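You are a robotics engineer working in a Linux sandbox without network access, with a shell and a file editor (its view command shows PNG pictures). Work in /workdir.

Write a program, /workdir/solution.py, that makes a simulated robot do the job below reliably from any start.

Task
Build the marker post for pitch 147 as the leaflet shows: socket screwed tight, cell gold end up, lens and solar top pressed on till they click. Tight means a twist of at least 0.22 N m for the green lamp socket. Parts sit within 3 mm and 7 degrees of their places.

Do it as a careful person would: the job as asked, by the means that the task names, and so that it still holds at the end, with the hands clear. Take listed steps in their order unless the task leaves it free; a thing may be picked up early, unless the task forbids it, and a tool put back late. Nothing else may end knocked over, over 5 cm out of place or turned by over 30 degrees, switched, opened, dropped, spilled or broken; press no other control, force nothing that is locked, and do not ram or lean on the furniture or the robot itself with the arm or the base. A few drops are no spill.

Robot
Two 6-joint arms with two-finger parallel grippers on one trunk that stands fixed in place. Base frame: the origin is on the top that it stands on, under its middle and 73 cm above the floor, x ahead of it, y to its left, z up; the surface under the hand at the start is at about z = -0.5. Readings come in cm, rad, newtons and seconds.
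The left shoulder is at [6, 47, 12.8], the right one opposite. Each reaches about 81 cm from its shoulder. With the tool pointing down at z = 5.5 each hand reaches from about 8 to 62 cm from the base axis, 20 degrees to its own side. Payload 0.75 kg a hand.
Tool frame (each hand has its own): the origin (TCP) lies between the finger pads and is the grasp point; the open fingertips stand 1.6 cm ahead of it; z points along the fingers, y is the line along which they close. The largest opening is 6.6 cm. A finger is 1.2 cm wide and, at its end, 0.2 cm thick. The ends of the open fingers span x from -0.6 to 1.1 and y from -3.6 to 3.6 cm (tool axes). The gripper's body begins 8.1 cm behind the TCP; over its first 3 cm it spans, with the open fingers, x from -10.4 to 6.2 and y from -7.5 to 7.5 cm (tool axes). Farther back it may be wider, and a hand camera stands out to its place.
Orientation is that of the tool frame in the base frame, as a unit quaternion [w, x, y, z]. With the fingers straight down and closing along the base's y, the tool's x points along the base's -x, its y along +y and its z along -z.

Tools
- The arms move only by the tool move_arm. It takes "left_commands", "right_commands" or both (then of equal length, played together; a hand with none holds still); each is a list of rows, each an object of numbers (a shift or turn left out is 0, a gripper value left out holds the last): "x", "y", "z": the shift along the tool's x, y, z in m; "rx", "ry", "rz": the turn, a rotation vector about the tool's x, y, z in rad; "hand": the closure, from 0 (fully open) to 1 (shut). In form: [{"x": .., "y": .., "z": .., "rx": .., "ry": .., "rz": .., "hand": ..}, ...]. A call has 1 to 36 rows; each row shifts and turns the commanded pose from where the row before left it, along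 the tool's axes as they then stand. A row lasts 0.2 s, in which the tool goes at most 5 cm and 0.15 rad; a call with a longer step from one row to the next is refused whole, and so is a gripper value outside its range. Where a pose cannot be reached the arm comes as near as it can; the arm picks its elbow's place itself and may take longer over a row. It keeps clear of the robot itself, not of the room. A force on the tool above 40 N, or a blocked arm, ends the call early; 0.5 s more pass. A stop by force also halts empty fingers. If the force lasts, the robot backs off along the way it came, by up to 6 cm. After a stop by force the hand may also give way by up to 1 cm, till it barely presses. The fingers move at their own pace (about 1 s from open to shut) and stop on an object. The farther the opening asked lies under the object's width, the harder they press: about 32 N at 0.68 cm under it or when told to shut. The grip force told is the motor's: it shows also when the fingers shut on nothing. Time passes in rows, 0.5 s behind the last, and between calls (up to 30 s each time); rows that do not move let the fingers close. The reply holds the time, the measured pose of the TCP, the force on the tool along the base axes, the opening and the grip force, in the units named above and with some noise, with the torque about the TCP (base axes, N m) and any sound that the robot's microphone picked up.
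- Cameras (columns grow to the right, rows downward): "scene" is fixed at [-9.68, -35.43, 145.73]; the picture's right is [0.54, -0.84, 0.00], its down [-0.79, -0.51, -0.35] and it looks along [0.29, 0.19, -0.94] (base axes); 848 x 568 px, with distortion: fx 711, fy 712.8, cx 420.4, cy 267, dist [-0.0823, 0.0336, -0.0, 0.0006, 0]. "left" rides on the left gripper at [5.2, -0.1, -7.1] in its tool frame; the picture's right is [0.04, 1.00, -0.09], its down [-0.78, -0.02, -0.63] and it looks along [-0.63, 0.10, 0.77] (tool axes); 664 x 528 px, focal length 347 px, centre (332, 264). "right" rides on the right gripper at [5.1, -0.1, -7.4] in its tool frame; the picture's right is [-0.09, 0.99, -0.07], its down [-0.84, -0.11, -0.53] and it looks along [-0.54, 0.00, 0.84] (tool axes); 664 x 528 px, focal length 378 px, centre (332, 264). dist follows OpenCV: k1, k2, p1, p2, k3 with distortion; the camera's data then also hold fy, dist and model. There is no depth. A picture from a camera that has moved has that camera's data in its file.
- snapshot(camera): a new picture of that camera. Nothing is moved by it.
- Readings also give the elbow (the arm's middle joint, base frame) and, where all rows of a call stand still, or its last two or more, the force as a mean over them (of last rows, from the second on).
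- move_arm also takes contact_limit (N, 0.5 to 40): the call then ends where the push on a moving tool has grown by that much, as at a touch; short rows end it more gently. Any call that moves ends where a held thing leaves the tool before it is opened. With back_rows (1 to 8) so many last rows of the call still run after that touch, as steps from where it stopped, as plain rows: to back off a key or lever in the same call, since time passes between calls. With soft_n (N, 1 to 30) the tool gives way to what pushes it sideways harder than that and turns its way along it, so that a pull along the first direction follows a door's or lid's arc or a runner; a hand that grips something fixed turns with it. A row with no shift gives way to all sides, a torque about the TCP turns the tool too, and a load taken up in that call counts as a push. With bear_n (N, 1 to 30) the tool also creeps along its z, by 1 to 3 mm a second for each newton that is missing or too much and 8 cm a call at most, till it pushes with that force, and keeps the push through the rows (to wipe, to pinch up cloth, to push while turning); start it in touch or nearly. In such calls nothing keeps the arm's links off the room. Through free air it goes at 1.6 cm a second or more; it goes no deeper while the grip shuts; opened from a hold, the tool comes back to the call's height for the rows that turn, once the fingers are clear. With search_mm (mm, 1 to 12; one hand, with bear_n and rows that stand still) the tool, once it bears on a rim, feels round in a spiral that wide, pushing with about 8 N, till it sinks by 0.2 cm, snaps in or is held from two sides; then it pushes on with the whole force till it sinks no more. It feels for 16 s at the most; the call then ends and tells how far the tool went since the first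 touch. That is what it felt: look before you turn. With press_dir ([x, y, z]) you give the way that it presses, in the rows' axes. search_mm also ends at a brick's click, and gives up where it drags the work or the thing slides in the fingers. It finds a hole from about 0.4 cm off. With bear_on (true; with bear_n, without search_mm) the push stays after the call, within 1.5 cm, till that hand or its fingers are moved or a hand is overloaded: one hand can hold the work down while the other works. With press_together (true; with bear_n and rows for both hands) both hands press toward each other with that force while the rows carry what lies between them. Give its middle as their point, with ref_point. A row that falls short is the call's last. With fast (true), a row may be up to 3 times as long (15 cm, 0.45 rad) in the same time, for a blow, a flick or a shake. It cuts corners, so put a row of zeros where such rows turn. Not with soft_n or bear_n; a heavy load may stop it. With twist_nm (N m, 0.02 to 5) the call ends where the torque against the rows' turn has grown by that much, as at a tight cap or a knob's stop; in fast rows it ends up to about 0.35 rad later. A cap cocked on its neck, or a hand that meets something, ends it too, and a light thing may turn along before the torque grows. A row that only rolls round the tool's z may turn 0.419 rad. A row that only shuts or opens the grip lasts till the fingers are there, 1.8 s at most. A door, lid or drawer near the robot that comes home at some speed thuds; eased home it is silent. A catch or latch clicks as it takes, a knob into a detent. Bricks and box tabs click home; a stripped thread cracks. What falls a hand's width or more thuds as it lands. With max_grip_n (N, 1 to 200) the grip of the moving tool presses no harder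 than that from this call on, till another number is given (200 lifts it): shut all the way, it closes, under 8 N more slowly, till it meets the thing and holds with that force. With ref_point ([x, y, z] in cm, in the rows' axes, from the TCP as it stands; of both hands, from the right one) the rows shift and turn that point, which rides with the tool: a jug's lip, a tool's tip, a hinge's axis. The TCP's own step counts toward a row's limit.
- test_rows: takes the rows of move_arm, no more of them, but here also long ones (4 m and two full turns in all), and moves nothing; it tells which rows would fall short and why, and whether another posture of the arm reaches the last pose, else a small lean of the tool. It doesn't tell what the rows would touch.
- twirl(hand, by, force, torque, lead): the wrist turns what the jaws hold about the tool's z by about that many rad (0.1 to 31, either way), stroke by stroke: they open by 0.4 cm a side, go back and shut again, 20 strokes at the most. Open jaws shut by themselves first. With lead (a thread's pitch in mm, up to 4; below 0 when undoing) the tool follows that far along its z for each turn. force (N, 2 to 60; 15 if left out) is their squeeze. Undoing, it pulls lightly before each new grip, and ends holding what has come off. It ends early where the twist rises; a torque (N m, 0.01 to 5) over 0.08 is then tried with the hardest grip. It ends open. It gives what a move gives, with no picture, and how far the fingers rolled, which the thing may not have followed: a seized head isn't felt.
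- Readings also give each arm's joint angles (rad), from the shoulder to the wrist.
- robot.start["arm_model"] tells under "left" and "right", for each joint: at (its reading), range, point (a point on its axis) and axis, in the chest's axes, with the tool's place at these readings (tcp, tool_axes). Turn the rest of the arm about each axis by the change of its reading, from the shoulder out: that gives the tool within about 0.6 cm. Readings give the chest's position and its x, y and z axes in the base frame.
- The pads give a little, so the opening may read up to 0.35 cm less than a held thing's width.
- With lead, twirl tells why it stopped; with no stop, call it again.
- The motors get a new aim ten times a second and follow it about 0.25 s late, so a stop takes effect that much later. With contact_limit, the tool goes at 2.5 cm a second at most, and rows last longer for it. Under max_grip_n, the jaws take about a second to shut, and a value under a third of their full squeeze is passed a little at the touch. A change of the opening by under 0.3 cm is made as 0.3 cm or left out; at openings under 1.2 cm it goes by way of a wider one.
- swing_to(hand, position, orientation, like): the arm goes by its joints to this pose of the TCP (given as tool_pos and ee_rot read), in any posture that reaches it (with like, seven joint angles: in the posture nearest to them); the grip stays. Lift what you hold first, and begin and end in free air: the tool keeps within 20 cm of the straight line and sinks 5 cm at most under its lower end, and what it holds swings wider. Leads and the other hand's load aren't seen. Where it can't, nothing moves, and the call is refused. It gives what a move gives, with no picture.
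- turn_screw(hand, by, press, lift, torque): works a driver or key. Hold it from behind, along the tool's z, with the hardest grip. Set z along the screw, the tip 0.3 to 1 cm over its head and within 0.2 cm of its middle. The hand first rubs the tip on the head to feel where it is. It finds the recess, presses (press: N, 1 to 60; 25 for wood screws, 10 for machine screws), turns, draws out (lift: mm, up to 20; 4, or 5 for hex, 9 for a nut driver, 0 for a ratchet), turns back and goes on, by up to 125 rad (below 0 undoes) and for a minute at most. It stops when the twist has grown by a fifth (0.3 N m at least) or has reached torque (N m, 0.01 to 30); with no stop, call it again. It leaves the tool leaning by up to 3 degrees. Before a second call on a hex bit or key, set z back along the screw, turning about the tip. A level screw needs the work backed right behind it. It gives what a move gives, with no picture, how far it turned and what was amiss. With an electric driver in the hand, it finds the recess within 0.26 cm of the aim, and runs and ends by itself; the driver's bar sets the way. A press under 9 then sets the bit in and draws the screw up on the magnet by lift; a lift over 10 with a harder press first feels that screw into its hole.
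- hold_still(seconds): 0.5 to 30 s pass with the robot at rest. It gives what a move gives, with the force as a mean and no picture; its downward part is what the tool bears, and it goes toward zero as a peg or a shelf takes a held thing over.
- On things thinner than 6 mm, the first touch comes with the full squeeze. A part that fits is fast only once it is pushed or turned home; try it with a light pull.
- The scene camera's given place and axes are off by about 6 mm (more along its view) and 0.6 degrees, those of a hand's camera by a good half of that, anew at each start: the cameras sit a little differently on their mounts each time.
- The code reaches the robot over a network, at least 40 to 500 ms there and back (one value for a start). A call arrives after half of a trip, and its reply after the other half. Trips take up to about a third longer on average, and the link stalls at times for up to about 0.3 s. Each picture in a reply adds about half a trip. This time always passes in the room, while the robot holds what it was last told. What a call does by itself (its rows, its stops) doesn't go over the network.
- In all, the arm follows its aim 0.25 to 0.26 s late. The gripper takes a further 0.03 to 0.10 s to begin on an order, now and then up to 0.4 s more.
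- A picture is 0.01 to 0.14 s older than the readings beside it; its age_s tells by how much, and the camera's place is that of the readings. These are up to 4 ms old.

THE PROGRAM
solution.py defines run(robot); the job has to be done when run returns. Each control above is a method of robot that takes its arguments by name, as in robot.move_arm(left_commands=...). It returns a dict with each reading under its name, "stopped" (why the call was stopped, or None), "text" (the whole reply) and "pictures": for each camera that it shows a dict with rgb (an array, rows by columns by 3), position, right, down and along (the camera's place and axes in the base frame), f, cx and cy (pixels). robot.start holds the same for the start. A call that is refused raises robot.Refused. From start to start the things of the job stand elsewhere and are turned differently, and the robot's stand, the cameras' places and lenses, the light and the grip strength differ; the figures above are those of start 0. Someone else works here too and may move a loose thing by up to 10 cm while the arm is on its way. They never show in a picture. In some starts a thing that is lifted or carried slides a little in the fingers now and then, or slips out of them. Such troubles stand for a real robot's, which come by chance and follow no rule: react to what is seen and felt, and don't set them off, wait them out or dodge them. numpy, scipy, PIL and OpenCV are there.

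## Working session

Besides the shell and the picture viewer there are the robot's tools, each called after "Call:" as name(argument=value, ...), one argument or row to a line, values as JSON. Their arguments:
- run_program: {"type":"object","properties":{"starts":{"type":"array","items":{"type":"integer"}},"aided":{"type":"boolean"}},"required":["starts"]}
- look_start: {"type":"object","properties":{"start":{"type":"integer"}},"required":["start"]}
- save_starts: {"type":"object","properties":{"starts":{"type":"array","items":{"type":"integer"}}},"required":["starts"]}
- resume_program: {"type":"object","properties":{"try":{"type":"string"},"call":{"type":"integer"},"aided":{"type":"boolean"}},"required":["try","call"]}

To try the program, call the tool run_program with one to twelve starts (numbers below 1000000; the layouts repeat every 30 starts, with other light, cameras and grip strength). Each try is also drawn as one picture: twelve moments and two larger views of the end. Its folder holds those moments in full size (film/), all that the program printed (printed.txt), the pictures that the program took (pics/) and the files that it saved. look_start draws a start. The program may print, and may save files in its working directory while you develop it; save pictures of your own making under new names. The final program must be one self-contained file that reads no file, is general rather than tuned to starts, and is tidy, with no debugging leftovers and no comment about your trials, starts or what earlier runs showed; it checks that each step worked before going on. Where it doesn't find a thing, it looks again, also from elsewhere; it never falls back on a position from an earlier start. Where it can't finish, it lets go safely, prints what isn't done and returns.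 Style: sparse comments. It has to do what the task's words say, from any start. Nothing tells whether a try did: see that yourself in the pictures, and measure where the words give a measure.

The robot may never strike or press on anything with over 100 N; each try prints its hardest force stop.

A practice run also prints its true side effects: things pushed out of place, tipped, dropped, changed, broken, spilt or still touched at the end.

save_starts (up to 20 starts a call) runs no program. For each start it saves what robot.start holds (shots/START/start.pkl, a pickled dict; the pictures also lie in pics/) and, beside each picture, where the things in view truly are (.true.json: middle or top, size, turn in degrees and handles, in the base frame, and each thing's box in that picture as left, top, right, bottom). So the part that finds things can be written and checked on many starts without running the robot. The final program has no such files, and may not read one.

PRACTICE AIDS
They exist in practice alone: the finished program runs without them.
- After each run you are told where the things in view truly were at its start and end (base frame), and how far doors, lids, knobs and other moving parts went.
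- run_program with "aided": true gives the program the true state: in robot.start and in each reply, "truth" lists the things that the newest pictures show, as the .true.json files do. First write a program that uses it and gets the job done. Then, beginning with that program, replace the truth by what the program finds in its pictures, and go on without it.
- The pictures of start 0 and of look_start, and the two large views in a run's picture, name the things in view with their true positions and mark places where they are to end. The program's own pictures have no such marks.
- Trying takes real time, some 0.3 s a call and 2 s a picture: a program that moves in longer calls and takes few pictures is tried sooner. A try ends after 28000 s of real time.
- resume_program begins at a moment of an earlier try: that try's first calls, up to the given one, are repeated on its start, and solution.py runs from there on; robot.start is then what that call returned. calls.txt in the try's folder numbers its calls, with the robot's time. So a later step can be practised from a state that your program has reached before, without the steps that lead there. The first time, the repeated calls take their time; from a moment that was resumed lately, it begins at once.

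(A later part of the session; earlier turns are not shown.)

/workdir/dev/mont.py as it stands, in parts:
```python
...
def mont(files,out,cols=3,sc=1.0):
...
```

View /tmp/m.png

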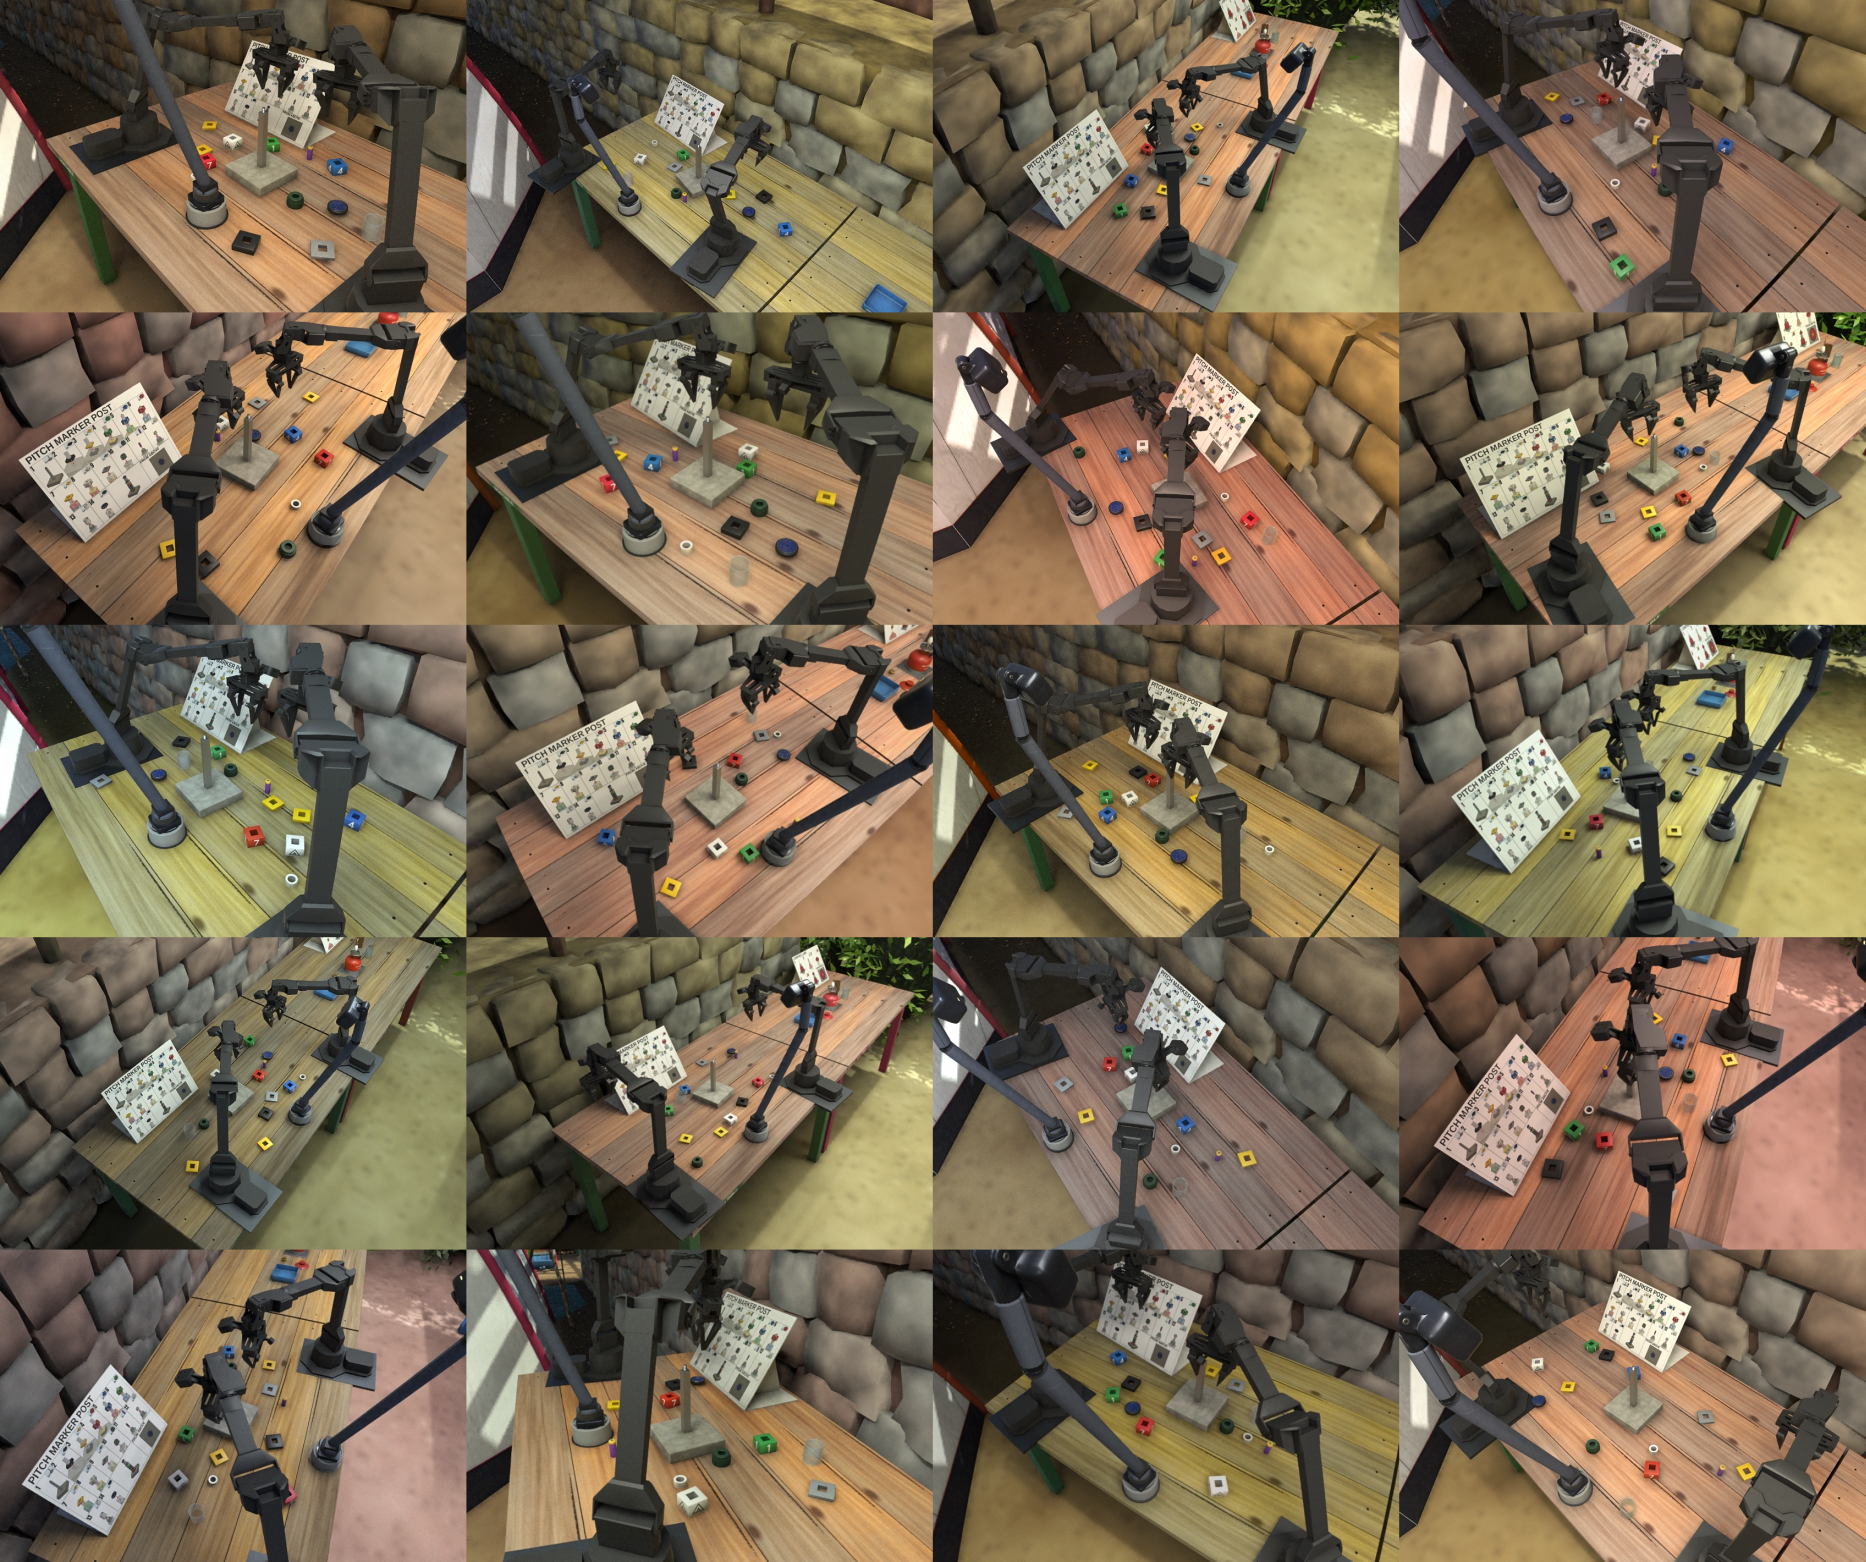

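View /tmp/l.png

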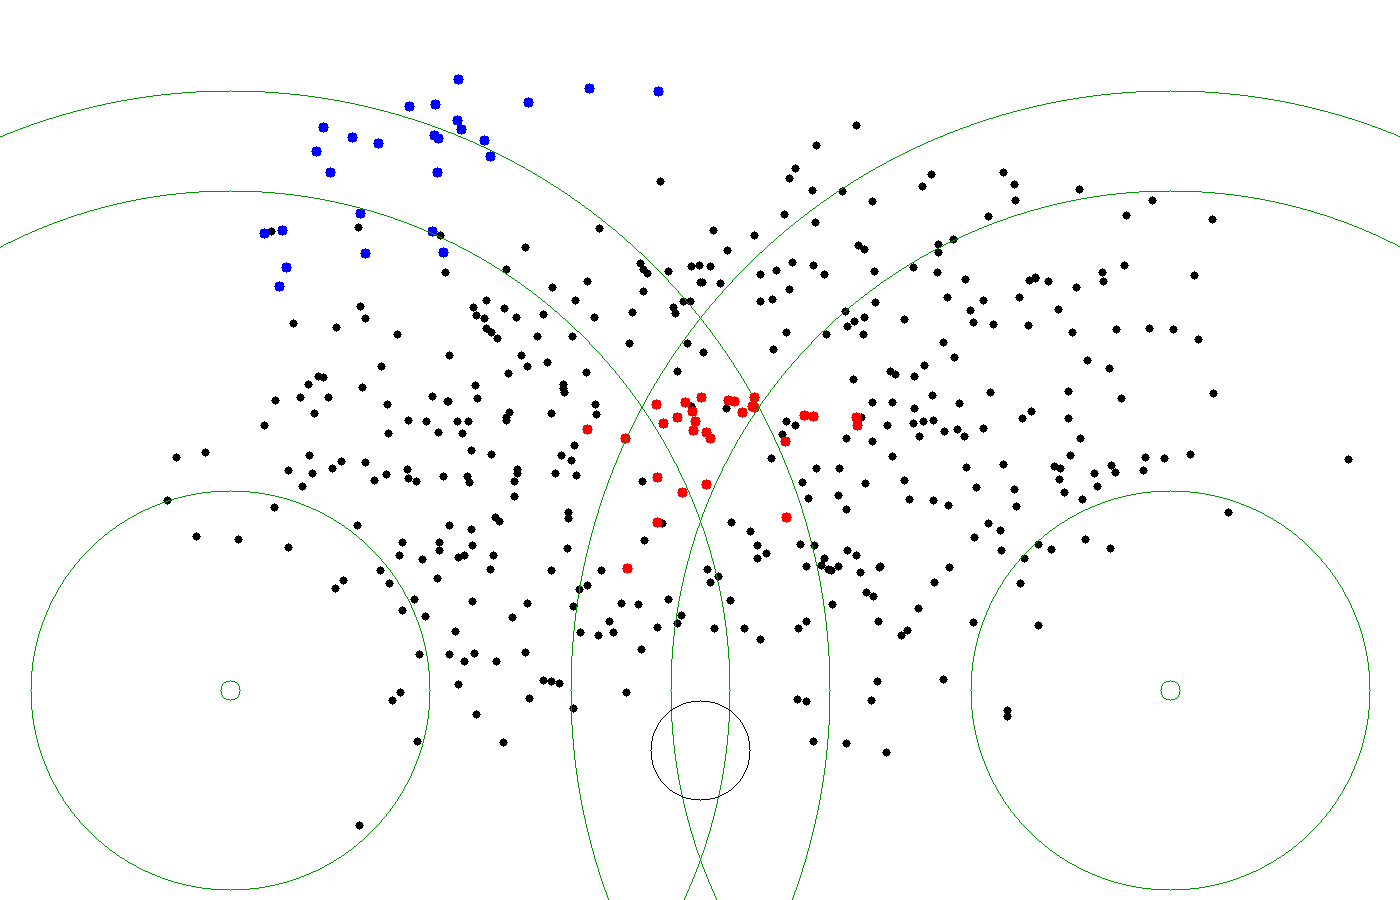

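View /tmp/m.png

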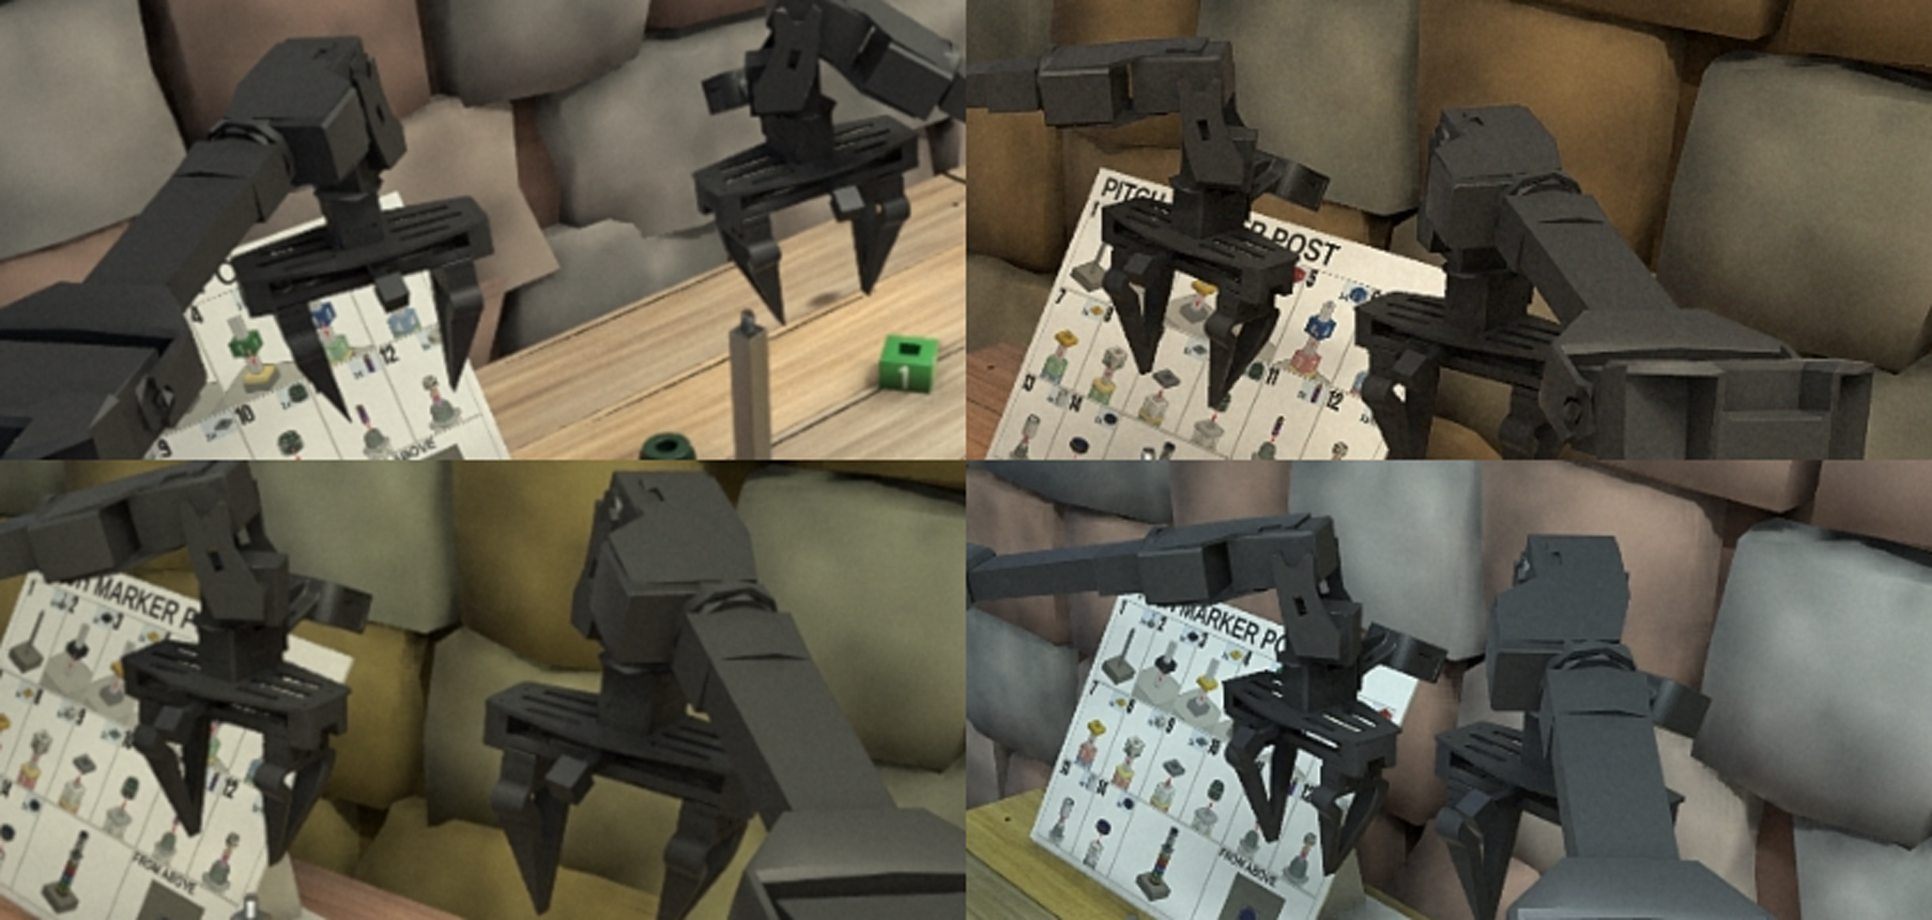

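```bash
cd /workdir; cat > dev/util.py <<'E'
import pickle,json,numpy as np,cv2
from scipy.spatial.transform import Rotation as Ro
from dev.mont import mont
np.set_printoptions(precision=3,suppress=True,linewidth=200)
def load(i):
    s=pickle.load(open(f'/workdir/shots/{i}/start.pkl','rb'))
    t=json.load(open(f'/workdir/shots/{i}/pics/000_scene.true.json'))['things']
    return s,t
def proj(c,P):
    P=np.asarray(P,float)-c['position']
    x=P@c['right']/(P@c['along']);y=P@c['down']/(P@c['along'])
    if c.get('dist') is not None:
        k1,k2,p1,p2,k3=c['dist'];r=x*x+y*y;g=1+k1*r+k2*r*r+k3*r**3
        x,y=x*g+2*p1*x*y+p2*(r+2*x*x),y*g+p1*(r+2*y*y)+2*p2*x*y
    return np.stack([x*c['f']+c['cx'],y*c.get('fy',c['f'])+c['cy']],-1)
E
cat > /tmp/a.py <<'E'
from dev.util import *
ims=[]
for i in range(40):
    s,t=load(i)
    L=[x for x in t if x['name']=='leaflet']
    if not L: print('no',i);continue
    L=L[0];a=np.radians(L['yaw']);u=np.array([np.cos(a),np.sin(a),0]);n=np.array([-np.sin(a),np.cos(a),0])
    w,d,h=L['size']
    U,V=np.meshgrid(np.linspace(-.53,.53,380),np.linspace(.53,-.53,270))
    P=np.array(L['centre'])+U[...,None]*u*w+V[...,None]*(np.array([0,0,h])+n*h*0.68)
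    c=s['pictures']['scene'];m=proj(c,P).astype('f')
    im=cv2.remap(c['rgb'][...,::-1].copy(),m[...,0],m[...,1],cv2.INTER_CUBIC)
    cv2.putText(im,str(i),(320,30),0,0.9,(0,0,255),2);ims.append(im)
mont(ims,'/tmp/m.png',5,1)
E
python3 /tmp/a.py
```

```text
no 11
no 15
no 23
no 29
```

View /tmp/m.png

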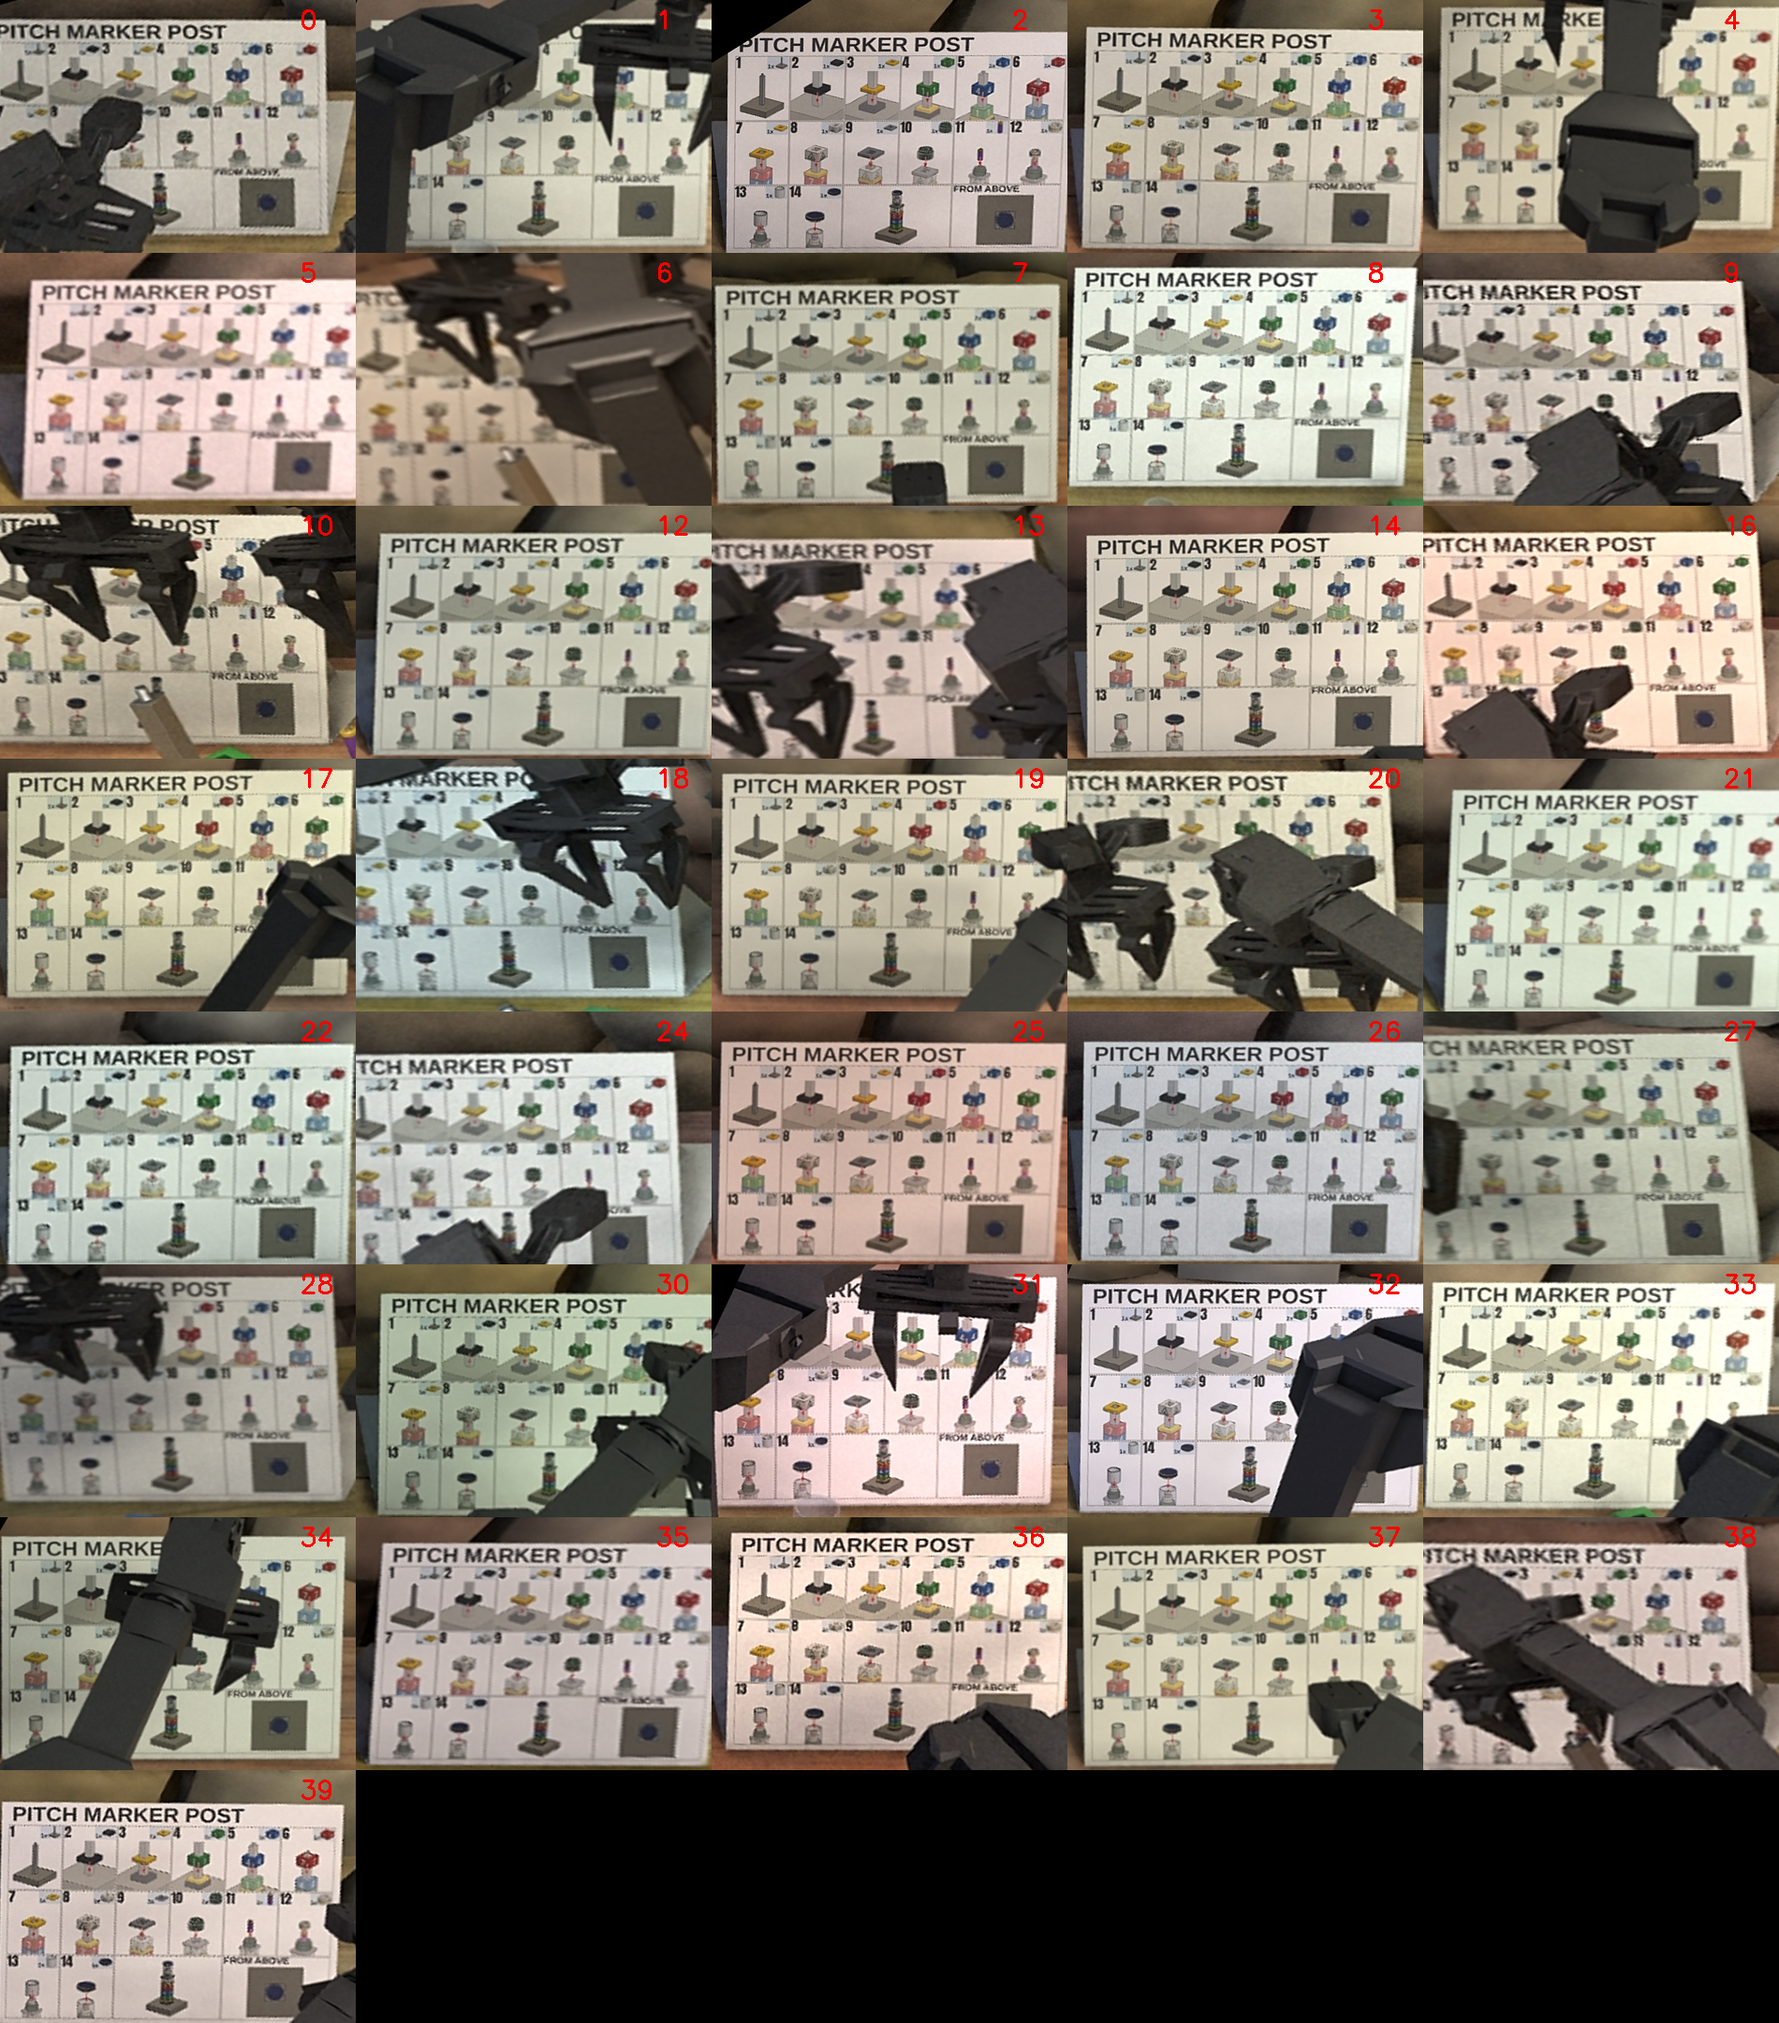

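```bash
cd /workdir; cat > dev/kin0.py <<'E'
import numpy as np, cv2, pickle, time
from scipy.spatial.transform import Rotation as Ro
np.set_printoptions(precision=3,suppress=True,linewidth=200)
def rz(a): c,s=np.cos(a),np.sin(a); return np.array([[c,-s,0],[s,c,0],[0,0,1.]])
def ry(a): c,s=np.cos(a),np.sin(a); return np.array([[c,0,s],[0,1,0],[-s,0,c]])
SH={'left':np.array([6,47,12.81]),'right':np.array([6,-47,12.81])}
SG={'left':np.array([-1,1,1,-1,1,-1]),'right':np.ones(6)}
LO=np.array([-3.054,-1.815,0.035,-3.054,-1.83,-3.054]);HI=np.array([3.054,1.22,3.106,3.054,2.199,3.054])
def fk(h,a):
    R=rz(a[0])@ry(a[1]);e=SH[h]+R@[5.955,0,30];R=R@ry(a[2]);w=e+30*R[:,2]
    R=R@rz(a[3])@ry(a[4])@rz(a[5]);return w+19.97*R[:,2],R
def ik(h,p,R):
    w=p-19.97*R[:,2]-SH[h];a1=np.arctan2(w[1],w[0]);r=np.hypot(w[0],w[1]);d=np.linalg.norm(w);U=np.hypot(5.955,30);o=np.arctan2(5.955,30)
    c=(d*d-U*U-900)/(60*U)
    if abs(c)>1:return None
    e=np.arccos(c);s=np.arctan2(r,w[2])-np.arctan2(30*np.sin(e),U+30*c)
    a2=s-o;a3=e+o;M=(rz(a1)@ry(a2+a3)).T@R
    a=np.array([a1,a2,a3,np.arctan2(M[1,2],M[0,2]),np.arccos(M[2,2]),np.arctan2(M[2,1],-M[2,0])])
    return a if (a>LO).all() and (a<HI).all() else None
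def joints(r,h): return np.delete(r[h+'_joint angles'],2)*SG[h]
def pose(r,h): return np.array(r[h+'_tool_pos']),Ro.from_quat(r[h+'_ee_rot'],scalar_first=True).as_matrix()
def tool(az,tilt,top=False):
    R=rz(np.radians(az))@ry(np.pi-np.radians(tilt))
    return R@rz(np.pi) if top else R
class Rig:
    def __init__(s,robot):
        s.robot=robot;s.r=robot.start;s.log=[('start',{},s.r)];s.cmd={h:pose(s.r,h) for h in SH}
    def call(s,name,**k):
        t=time.time();r=getattr(s.robot,name)(**k);r['wall']=time.time()-t;r['cmd']=dict(s.cmd);s.log.append((name,k,r))
        if 'left_tool_pos' in r:s.r=r
        return r
    def save(s): pickle.dump([(n,k,{a:b for a,b in r.items()}) for n,k,r in s.log],open('log.pkl','wb'))
    def path(s,h,poses,**k):
        hand=k.pop('hand',None)
        for i in range(0,len(poses),36):
            rows=[]
            for p,R in poses[i:i+36]:
                p0,R0=s.cmd[h];d=R0.T@(p-p0)/100;v=Ro.from_matrix(R0.T@R).as_rotvec()
                rows.append(dict(zip(('x','y','z','rx','ry','rz'),map(float,[*d,*v]))));s.cmd[h]=(p,R)
                if hand is not None:rows[-1]['hand']=hand
            r=s.call('move_arm',**{h+'_commands':rows},**k)
            if r['stopped']:print('STOP',r['stopped']);break
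        return r
    def line(s,h,p,R=None,step=3,**k):
        p=np.array(p,float);p0,R0=s.cmd[h];R=R0 if R is None else R;v=Ro.from_matrix(R0.T@R).as_rotvec()
        n=int(max(np.linalg.norm(p-p0)/step,np.linalg.norm(v)/.14))+1
        return s.path(h,[(p0+(p-p0)*i/n,R0@Ro.from_rotvec(v*i/n).as_matrix()) for i in range(1,n+1)],**k)
    def jmove(s,h,p,R,**k):
        a=ik(h,*s.cmd[h]);b=ik(h,np.array(p,float),R)
        if b is None:print('no ik',p);return None
        for n in range(1,200):
            P=[fk(h,a+(b-a)*i/n) for i in range(n+1)]
            if all(np.linalg.norm(u[0]-v[0])<4 and Ro.from_matrix(u[1].T@v[1]).magnitude()<.14 for u,v in zip(P,P[1:])):break
        return s.path(h,P[1:],**k)
    def show(s,h,tag=''):
        p,R=pose(s.r,h);a=joints(s.r,h);b=ik(h,*s.cmd[h])
        print(tag,'t',s.r['t'],'p',p,'err',p-s.cmd[h][0],'dq(mrad)',None if b is None else ((a-b)*1000).round(),'F',s.r[h+'_ft_force'],s.r[h+'_ft_torque'],'w',s.r[h+'_grip_width'],s.r[h+'_gripper_force'],'fk',fk(h,a)[0]-p,list(s.r['pictures']),round(s.r.get('wall',0),1))
E
cat > dev/e1.py <<'E'
def run(robot):
    print([a for a in dir(robot) if not a.startswith('_')])
    g=Rig(robot);h='right'
    try:
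        r=g.line(h,g.cmd[h][0]+[-2,-4,5]);g.show(h);print(r['text'],r.keys())
        g.line(h,[30,-25,27]);g.show(h)
        for i in range(2):g.line(h,g.cmd[h][0]);g.show(h,'zero')
        for d in np.eye(3):
            for sg in(1,1,1,1,1,-1,-1,-1,-1,-1):
                g.line(h,g.cmd[h][0]+d*sg*.2);g.show(h,str(d*sg))
        r=g.call('snapshot',camera='right');print(r['text'],r.keys(),r['wall'])
        r=g.call('hold_still',seconds=1);g.show(h,'hold');print(r['text'])
        r=g.call('test_rows',right_commands=[{'x':-.4}]);print(r['text'])
    finally:g.save()
E
cat dev/kin0.py dev/e1.py > solution.py
```

```text
(no output)
```

Call:
run_program(
  starts=[0],
  aided=true,
)

```text
start 0: the program ran to its end; ended at 35 s after 37 calls; force stops 0; side effects: none; picture: runs/003_start0/film.png
truly, at the start (base frame, cm): black post plinth middle [27.5, 12.4, 0.3], turned 151.0 degrees; yellow reflector band middle [23.8, -52.8, 0.0], turned 134.0 degrees; green number block middle [53.1, -51.2, 1.0], turned 152.0 degrees; blue number block middle [48.4, -1.0, 1.0], turned 140.0 degrees; red number block middle [0.8, 19.7, 1.0], turned -23.0 degrees; yellow reflector band middle [17.4, -1.8, 0.0], turned 5.0 degrees; white tent block middle [43.6, 15.7, 1.0], turned -110.0 degrees; grey cover plate middle [44.8, -17.5, 0.0], turned -88.0 degrees; purple lamp cell middle [32.2, -28.3, 1.8], turned 54.0 degrees; white light ring middle [20.5, 22.8, 0.2], turned -72.0 degrees; green lamp socket middle [27.8, -41.5, 0.9], turned 157.0 degrees; clear lamp lens middle [18.0, -13.1, 1.8], turned -77.0 degrees; black solar top middle [44.0, -27.0, 0.3], turned -76.0 degrees; marker post foot middle [30.9, -8.5, 10.0], turned -80.0 degrees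; leaflet middle [57.8, 26.3, 11.9], turned -80.0 degrees
truly, at the end (base frame, cm): black post plinth middle [27.5, 12.4, 0.3], turned 151.0 degrees; yellow reflector band middle [23.8, -52.8, 0.0], turned 134.0 degrees; green number block middle [53.1, -51.2, 1.0], turned 152.0 degrees; blue number block middle [48.4, -1.0, 1.0], turned 140.0 degrees; red number block middle [0.8, 19.7, 1.0], turned -23.0 degrees; yellow reflector band middle [17.4, -1.8, 0.0], turned 5.0 degrees; white tent block middle [43.6, 15.7, 1.0], turned -110.0 degrees; grey cover plate middle [44.8, -17.5, 0.0], turned -88.0 degrees; purple lamp cell middle [32.2, -28.3, 1.8], turned 54.0 degrees; white light ring middle [20.5, 22.8, 0.2], turned -72.0 degrees; green lamp socket middle [27.8, -41.5, 0.9], turned 157.0 degrees; clear lamp lens middle [18.0, -13.1, 1.8], turned -77.0 degrees; black solar top middle [44.0, -27.0, 0.3], turned -76.0 degrees; leaflet middle [57.8, 26.3, 11.9], turned -80.0 degrees; marker post foot middle [30.9, -8.5, 10.0], turned -80.0 degrees
[ 29.88 -24.93  27.25] err [-0.12  0.07 -0.55] dq(mrad) [ 1.  6. 11.  6. -5.  0.] F [-1.1, -0.3, -2.6] [0.04, -0.08, 0.01] w 6.61 0.1 fk [0.026 0.032 0.024] [] 0.5
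[0. 0. 1.] t 27.7 p [ 29.88 -24.95  27.61] err [-0.12  0.05 -0.39] dq(mrad) [1. 5. 7. 6. 0. 0.] F [-0.8, -0.8, -1.7] [0.01, -0.11, 0.0] w 6.61 0.0 fk [-0.011  0.018  0.021] [] 0.6
[-0. -0. -1.] t 28.6 p [ 29.92 -24.92  27.63] err [-0.08  0.08 -0.17] dq(mrad) [ 1.  6. -1.  6.  5.  0.] F [1.1, 1.4, 1.0] [-0.1, 0.05, 0.0] w 6.61 0.1 fk [-0.022  0.015 -0.001] [] 0.8
[-0. -0. -1.] t 29.5 p [ 30.   -24.85  27.57] err [ 0.    0.15 -0.03] dq(mrad) [ 1.  7. -6.  6.  5.  0.] F [3.1, 2.7, 2.2] [-0.08, 0.02, -0.04] w 6.61 0.0 fk [-0.022  0.019 -0.002] [] 0.5
[-0. -0. -1.] t 30.4 p [ 30.03 -24.78  27.4 ] err [0.03 0.22 0.  ] dq(mrad) [-0.  8. -9.  6.  4.  0.] F [2.4, 2.4, 1.7] [-0.05, 0.06, -0.04] w 6.61 0.1 fk [ 0.03  -0.02   0.018] [] 0.5
[-0. -0. -1.] t 31.4 p [ 30.03 -24.82  27.2 ] err [0.03 0.18 0.  ] dq(mrad) [-0.  9. -8.  6.  5.  0.] F [2.2, 2.8, 2.5] [-0.06, 0.04, -0.01] w 6.61 0.2 fk [ 0.013  0.004 -0.048] [] 0.5
[-0. -0. -1.] t 32.3 p [ 30.08 -24.85  26.89] err [ 0.08  0.15 -0.11] dq(mrad) [-2. 10. -8.  6.  5. -2.] F [2.2, 3.3, 2.0] [-0.05, 0.04, 0.0] w 6.61 0.1 fk [ 0.015 -0.007  0.024] [] 0.5
taken dict_keys(['stopped', 'text', 'taken', 'truth', 'pictures', 'wall', 'cmd']) 0.653454065322876
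hold t 34.4 p [ 30.08 -24.85  26.89] err [ 0.08  0.15 -0.11] dq(mrad) [-2. 10. -8.  6.  5. -2.] F [2.5, 3.1, 2.2] [-0.02, 0.07, -0.04] w 6.61 0.0 fk [ 0.015 -0.007  0.024] [] 0.9
t: 34.4
left_tool_pos: [36.0, 21.18, 22.24]
left_ee_rot: [-0.005, 0.002, 1.0, 0.006]
left_ft_force: [-0.6, 0.9, -0.6]
left_mean force: [-0.69, 0.66, -0.59]
left_ft_torque: [-0.06, 0.01, 0.02]
left_grip_width: 6.61
left_gripper_force: 0.2
left_joint angles: [0.712, 0.133, 0.0, 1.421, -0.002, 1.604, 0.707]
left_elbow: [13.52, 40.51, 41.72]
right_tool_pos: [30.08, -24.85, 26.89]
right_ee_rot: [-0.009, -0.002, 1.0, -0.007]
right_ft_force: [2.5, 3.1, 2.2]
right_mean force: [2.55, 2.5, 1.67]
right_ft_torque: [-0.02, 0.07, -0.04]
right_grip_width: 6.61
right_gripper_force: 0.0
right_joint angles: [0.742, -0.084, 0.0, 1.532, 0.002, 1.717, 0.738]
right_elbow: [8.48, -44.72, 43.19]
chest position: [-0.0, -0.01, 12.82]
chest axes: [[1.0, 0.0, 0.0], [0.0, 1.0, 0.0], [0.0, 0.0, 1.0]]
right hand would fall short: row 1 (row 1: joint 5 at its end (1 is at the shoulder); short by 19.4 cm and 0.0 rad; no clear posture reaches the last pose from here)
```

```bash
cd /workdir; ls -R runs/003_start0 | head -40; cut -c1-150 runs/003_start0/printed.txt | head -52; head -5 runs/003_start0/calls.txt
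```

```text
runs/003_start0:
calls.txt
film
film.png
log.pkl
pics
printed.txt
solution.py

runs/003_start0/film:
00_0s.png
01_6s.png
02_6s.png
03_11s.png
04_17s.png
05_17s.png
06_22s.png
07_22s.png
08_28s.png
09_34s.png
10_34s.png
11_35s.png

runs/003_start0/pics:
000_left.json
000_left.png
000_right.json
000_right.png
000_scene.json
000_scene.png
040_right.json
040_right.png
['Refused', 'start']
 t 1.2 p [ 31.98 -13.33  26.69] err [ 0.14  0.45 -0.42] dq(mrad) [  3.  19. -13.   3.   1.   3.] F [3.1, 4.1, 2.1] [0.08, -0.05, -0.03] w 6.61 0.0 fk 
t: 1.2
left_tool_pos: [36.0, 21.19, 22.24]
left_ee_rot: [-0.005, 0.002, 1.0, 0.006]
left_ft_force: [0.0, 0.6, -0.4]
left_ft_torque: [-0.04, 0.03, 0.02]
left_grip_width: 6.61
left_gripper_force: 0.0
left_joint angles: [0.712, 0.133, 0.0, 1.421, -0.002, 1.604, 0.707]
left_elbow: [13.52, 40.51, 41.72]
right_tool_pos: [31.98, -13.33, 26.69]
right_ee_rot: [-0.007, -0.002, 1.0, -0.009]
right_ft_force: [3.1, 4.1, 2.1]
right_ft_torque: [0.08, -0.05, -0.03]
right_grip_width: 6.61
right_gripper_force: 0.0
right_joint angles: [0.913, 0.269, 0.0, 1.084, 0.002, 1.813, 0.909]
right_elbow: [14.39, -36.11, 40.11]
right joints allow a turn about the tool's z of: [2.094, -3.84]
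chest position: [-0.0, -0.01, 12.82]
chest axes: [[1.0, 0.0, 0.0], [0.0, 1.0, 0.0], [0.0, 0.0, 1.0]] dict_keys(['stopped', 'text', 't', 'left_tool_pos', 'left_ee_rot', 'left_ft_force', 'l
 t 2.8 p [ 30.11 -24.66  26.87] err [ 0.11  0.34 -0.13] dq(mrad) [  1.  15. -13.   6.   4.   4.] F [3.6, 3.2, 3.0] [-0.07, 0.07, -0.03] w 6.61 0.0 fk 
zero t 3.7 p [ 30.05 -24.71  26.83] err [ 0.05  0.29 -0.17] dq(mrad) [ 1. 12. -8.  6.  4.  2.] F [2.7, 2.7, 2.1] [-0.06, 0.07, 0.0] w 6.61 0.1 fk [ 0.
zero t 4.6 p [ 30.05 -24.71  26.83] err [ 0.05  0.29 -0.17] dq(mrad) [ 1. 12. -8.  6.  4.  2.] F [2.4, 2.8, 1.8] [-0.05, 0.05, 0.0] w 6.61 0.0 fk [ 0.
[1. 0. 0.] t 5.5 p [ 30.12 -24.79  26.84] err [-0.08  0.21 -0.16] dq(mrad) [ 4.  7. -2.  6.  3.  2.] F [1.5, 1.5, 2.5] [-0.08, 0.09, -0.03] w 6.61 0.1
[1. 0. 0.] t 6.4 p [ 30.21 -24.91  26.83] err [-0.19  0.09 -0.17] dq(mrad) [2. 2. 3. 6. 3. 4.] F [1.1, 1.0, 1.2] [-0.09, 0.02, -0.02] w 6.61 0.1 fk [ 
[1. 0. 0.] t 7.3 p [ 30.31 -24.98  26.82] err [-0.29  0.02 -0.18] dq(mrad) [ 3. -3.  9.  6.  2.  3.] F [-1.3, -0.2, -1.5] [0.02, 0.06, -0.04] w 6.61 0
[1. 0. 0.] t 8.3 p [ 30.41 -25.09  26.85] err [-0.39 -0.09 -0.15] dq(mrad) [ 2. -8. 14.  6.  1.  1.] F [-3.0, -2.6, -2.5] [-0.05, 0.05, 0.0] w 6.61 0.
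[1. 0. 0.] t 9.2 p [ 30.75 -25.11  27.01] err [-0.25 -0.11  0.01] dq(mrad) [-1. -8.  8.  6.  1. -2.] F [-2.8, -2.1, -2.0] [0.06, -0.06, 0.0] w 6.61 0.
[-1. -0. -0.] t 10.1 p [ 30.76 -25.1   27.02] err [-0.04 -0.1   0.02] dq(mrad) [-5. -3.  2.  6.  1. -6.] F [-1.1, -1.2, -1.6] [0.0, -0.08, -0.01] w 6.
[-1. -0. -0.] t 11.1 p [ 30.76 -25.09  27.02] err [ 0.16 -0.09  0.02] dq(mrad) [-9.  2. -3.  6.  2. -8.] F [-0.3, 0.2, 0.1] [0.0, -0.05, -0.01] w 6.61
[-1. -0. -0.] t 12.0 p [ 30.62 -24.93  27.02] err [0.22 0.07 0.02] dq(mrad) [-6.  7. -9.  6.  3. -5.] F [2.6, 2.0, 1.6] [0.0, -0.05, -0.01] w 6.61 0.1
[-1. -0. -0.] t 12.9 p [ 30.53 -24.94  26.87] err [ 0.33  0.06 -0.13] dq(mrad) [ -9.  12. -10.   6.   3.  -8.] F [3.4, 2.8, 1.5] [-0.01, 0.0, 0.0] w 6
[-1. -0. -0.] t 13.8 p [ 30.22 -24.94  26.89] err [ 0.22  0.06 -0.11] dq(mrad) [-7. 10. -8.  6.  4. -5.] F [3.8, 2.6, 2.6] [-0.03, 0.02, 0.0] w 6.61 0
[0. 1. 0.] t 14.8 p [ 30.16 -24.85  26.86] err [ 0.16 -0.05 -0.14] dq(mrad) [-7.  5. -3.  6.  3. -6.] F [1.5, 2.3, 1.1] [-0.05, 0.03, 0.02] w 6.61 0.1
[0. 1. 0.] t 15.8 p [ 30.03 -24.69  26.88] err [ 0.03 -0.09 -0.12] dq(mrad) [-6.  2.  2.  5.  3. -5.] F [1.3, 0.0, 0.5] [-0.06, 0.0, -0.01] w 6.61 0.1
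[0. 1. 0.] t 16.6 p [ 29.95 -24.58  26.86] err [-0.05 -0.18 -0.14] dq(mrad) [-7. -2.  8.  5.  2. -6.] F [-0.6, -1.0, -1.6] [-0.01, 0.0, 0.02] w 6.61 0
[0. 1. 0.] t 17.6 p [ 29.86 -24.5   26.89] err [-0.14 -0.3  -0.11] dq(mrad) [-6. -7. 12.  5.  2. -5.] F [-2.2, -2.4, -2.6] [0.02, 0.0, -0.02] w 6.61 0
[0. 1. 0.] t 18.5 p [ 29.92 -24.33  27.02] err [-0.08 -0.33  0.02] dq(mrad) [-9. -9. 10.  5.  1. -8.] F [-2.5, -1.5, -2.0] [0.06, -0.08, 0.06] w 6.61 
[-0. -1. -0.] t 19.4 p [ 29.91 -24.33  27.03] err [-0.09 -0.13  0.03] dq(mrad) [-5. -5.  5.  5.  2. -3.] F [-1.3, -1.4, -1.1] [0.02, -0.05, -0.01] w 6
[-0. -1. -0.] t 20.4 p [ 29.92 -24.34  27.03] err [-0.08  0.06  0.03] dq(mrad) [-0. -0. -0.  5.  2. -1.] F [-0.3, -1.5, -0.7] [0.03, -0.07, -0.03] w 6
[-0. -1. -0.] t 21.3 p [ 29.99 -24.39  27.06] err [-0.01  0.21  0.06] dq(mrad) [ 1.  4. -6.  5.  3.  1.] F [0.8, 1.2, 0.9] [0.01, -0.05, 0.02] w 6.61 
[-0. -1. -0.] t 22.2 p [ 30.04 -24.55  26.96] err [ 0.04  0.25 -0.04] dq(mrad) [  1.   9. -10.   6.   3.   1.] F [2.9, 3.1, 1.8] [0.0, 0.0, -0.02] w 6
[-0. -1. -0.] t 23.1 p [ 30.03 -24.78  26.86] err [ 0.03  0.22 -0.14] dq(mrad) [ 1. 10. -6.  6.  4.  2.] F [2.3, 2.5, 2.0] [-0.06, 0.03, 0.03] w 6.61 
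[0. 0. 1.] t 24.0 p [ 30.01 -24.8   26.86] err [ 0.01  0.2  -0.34] dq(mrad) [ 1.  9.  2.  6. -2.  2.] F [1.8, 1.3, -0.1] [0.04, -0.11, -0.03] w 6.61 0
[0. 0. 1.] t 24.9 p [ 29.95 -24.86  26.86] err [-0.05  0.14 -0.54] dq(mrad) [ 1.  8. 10.  6. -5.  2.] F [1.0, 1.6, -1.4] [0.06, -0.07, -0.03] w 6.61 0
[0. 0. 1.] t 25.8 p [ 29.92 -24.88  26.99] err [-0.08  0.12 -0.61] dq(mrad) [ 1.  7. 13.  6. -5.  0.] F [-0.5, 0.0, -2.1] [0.06, -0.12, 0.0] w 6.61 0.
[0. 0. 1.] t 26.7 p [ 29.88 -24.93  27.25] err [-0.12  0.07 -0.55] dq(mrad) [ 1.  6. 11.  6. -5.  0.] F [-1.1, -0.3, -2.6] [0.04, -0.08, 0.01] w 6.61 
[0. 0. 1.] t 27.7 p [ 29.88 -24.95  27.61] err [-0.12  0.05 -0.39] dq(mrad) [1. 5. 7. 6. 0. 0.] F [-0.8, -0.8, -1.7] [0.01, -0.11, 0.0] w 6.61 0.0 fk 
[-0. -0. -1.] t 28.6 p [ 29.92 -24.92  27.63] err [-0.08  0.08 -0.17] dq(mrad) [ 1.  6. -1.  6.  5.  0.] F [1.1, 1.4, 1.0] [-0.1, 0.05, 0.0] w 6.61 0.
[-0. -0. -1.] t 29.5 p [ 30.   -24.85  27.57] err [ 0.    0.15 -0.03] dq(mrad) [ 1.  7. -6.  6.  5.  0.] F [3.1, 2.7, 2.2] [-0.08, 0.02, -0.04] w 6.61
1 1.2 s move_arm
2 2.8 s move_arm
3 3.7 s move_arm
4 4.6 s move_arm
5 5.5 s move_arm
```

```bash
cd /workdir; cat > dev/e2.py <<'E'
def run(robot):
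    g=Rig(robot)
    T={t['name']:np.array(t['centre']) for t in (robot.start['truth'] if isinstance(robot.start['truth'],list) else robot.start['truth']['things'])}
    T['y']=np.array([23.8,-52.8,0])
    def look(h,c,az,tilt,top,d):
        R=tool(az,tilt,top);p=c-R@(np.array([5.2,0,-7.2])+d*np.array([-.5,0,.86]))
        if ik(h,p,R) is None: print('skip',c,az,tilt);return
        if g.jmove(h,p+[0,0,8],R) is None:return
        g.line(h,p,R);g.show(h);g.call('snapshot',camera=h);g.line(h,p+[0,0,8],R)
    try:
        g.line('right',g.cmd['right'][0]+[-2,-4,5]);g.line('right',[30,-30,27])
        for h,ns in(('right',['green lamp socket','y','green number block','purple lamp cell','black solar top','grey cover plate',0,'clear lamp lens',0]),('left',['white light ring','black post plinth','red number block'])):
            for n in ns:
                if n==0:g.jmove(h,[25,-35,20],tool(60,0));continue
                c=T[n];v=c-SH[h];az=np.degrees(np.arctan2(v[1],v[0]))
                look(h,c,az,0,False,13.5);look(h,c,az,25,False,13.5)
                look(h,c,az+(15 if h=='right' else -15),30,True,13.5)
        g.jmove('left',[25,30,25],tool(-60,0))
        c=np.array([30.9,-8.5,19.]);h='right'
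        g.jmove(h,[25,-25,30],tool(60,20))
        for az,t,top,d in((60,50,0,13),(80,30,0,13),(70,10,0,13),(100,30,1,13),(100,50,1,13),(100,65,1,16)):look(h,c,az,t,top,d)
        g.jmove(h,[25,-30,30],tool(60,20));look(h,np.array([30.9,-8.5,8.]),60,30,0,28)
        g.jmove('left',[20,22,32],tool(-80,55))
        for az,t,top in((90,0,0),(0,0,0),(170,0,0),(90,85,0),(5,35,0)):
            g.jmove(h,[22,-8,27] if t<80 else [22,-2,32],tool(az,t,top));g.show(h);g.call('snapshot',camera='left')
        g.call('snapshot',camera='scene')
    finally:g.save()
E
cat dev/kin0.py dev/e2.py > solution.py
```

```text
(no output)
```

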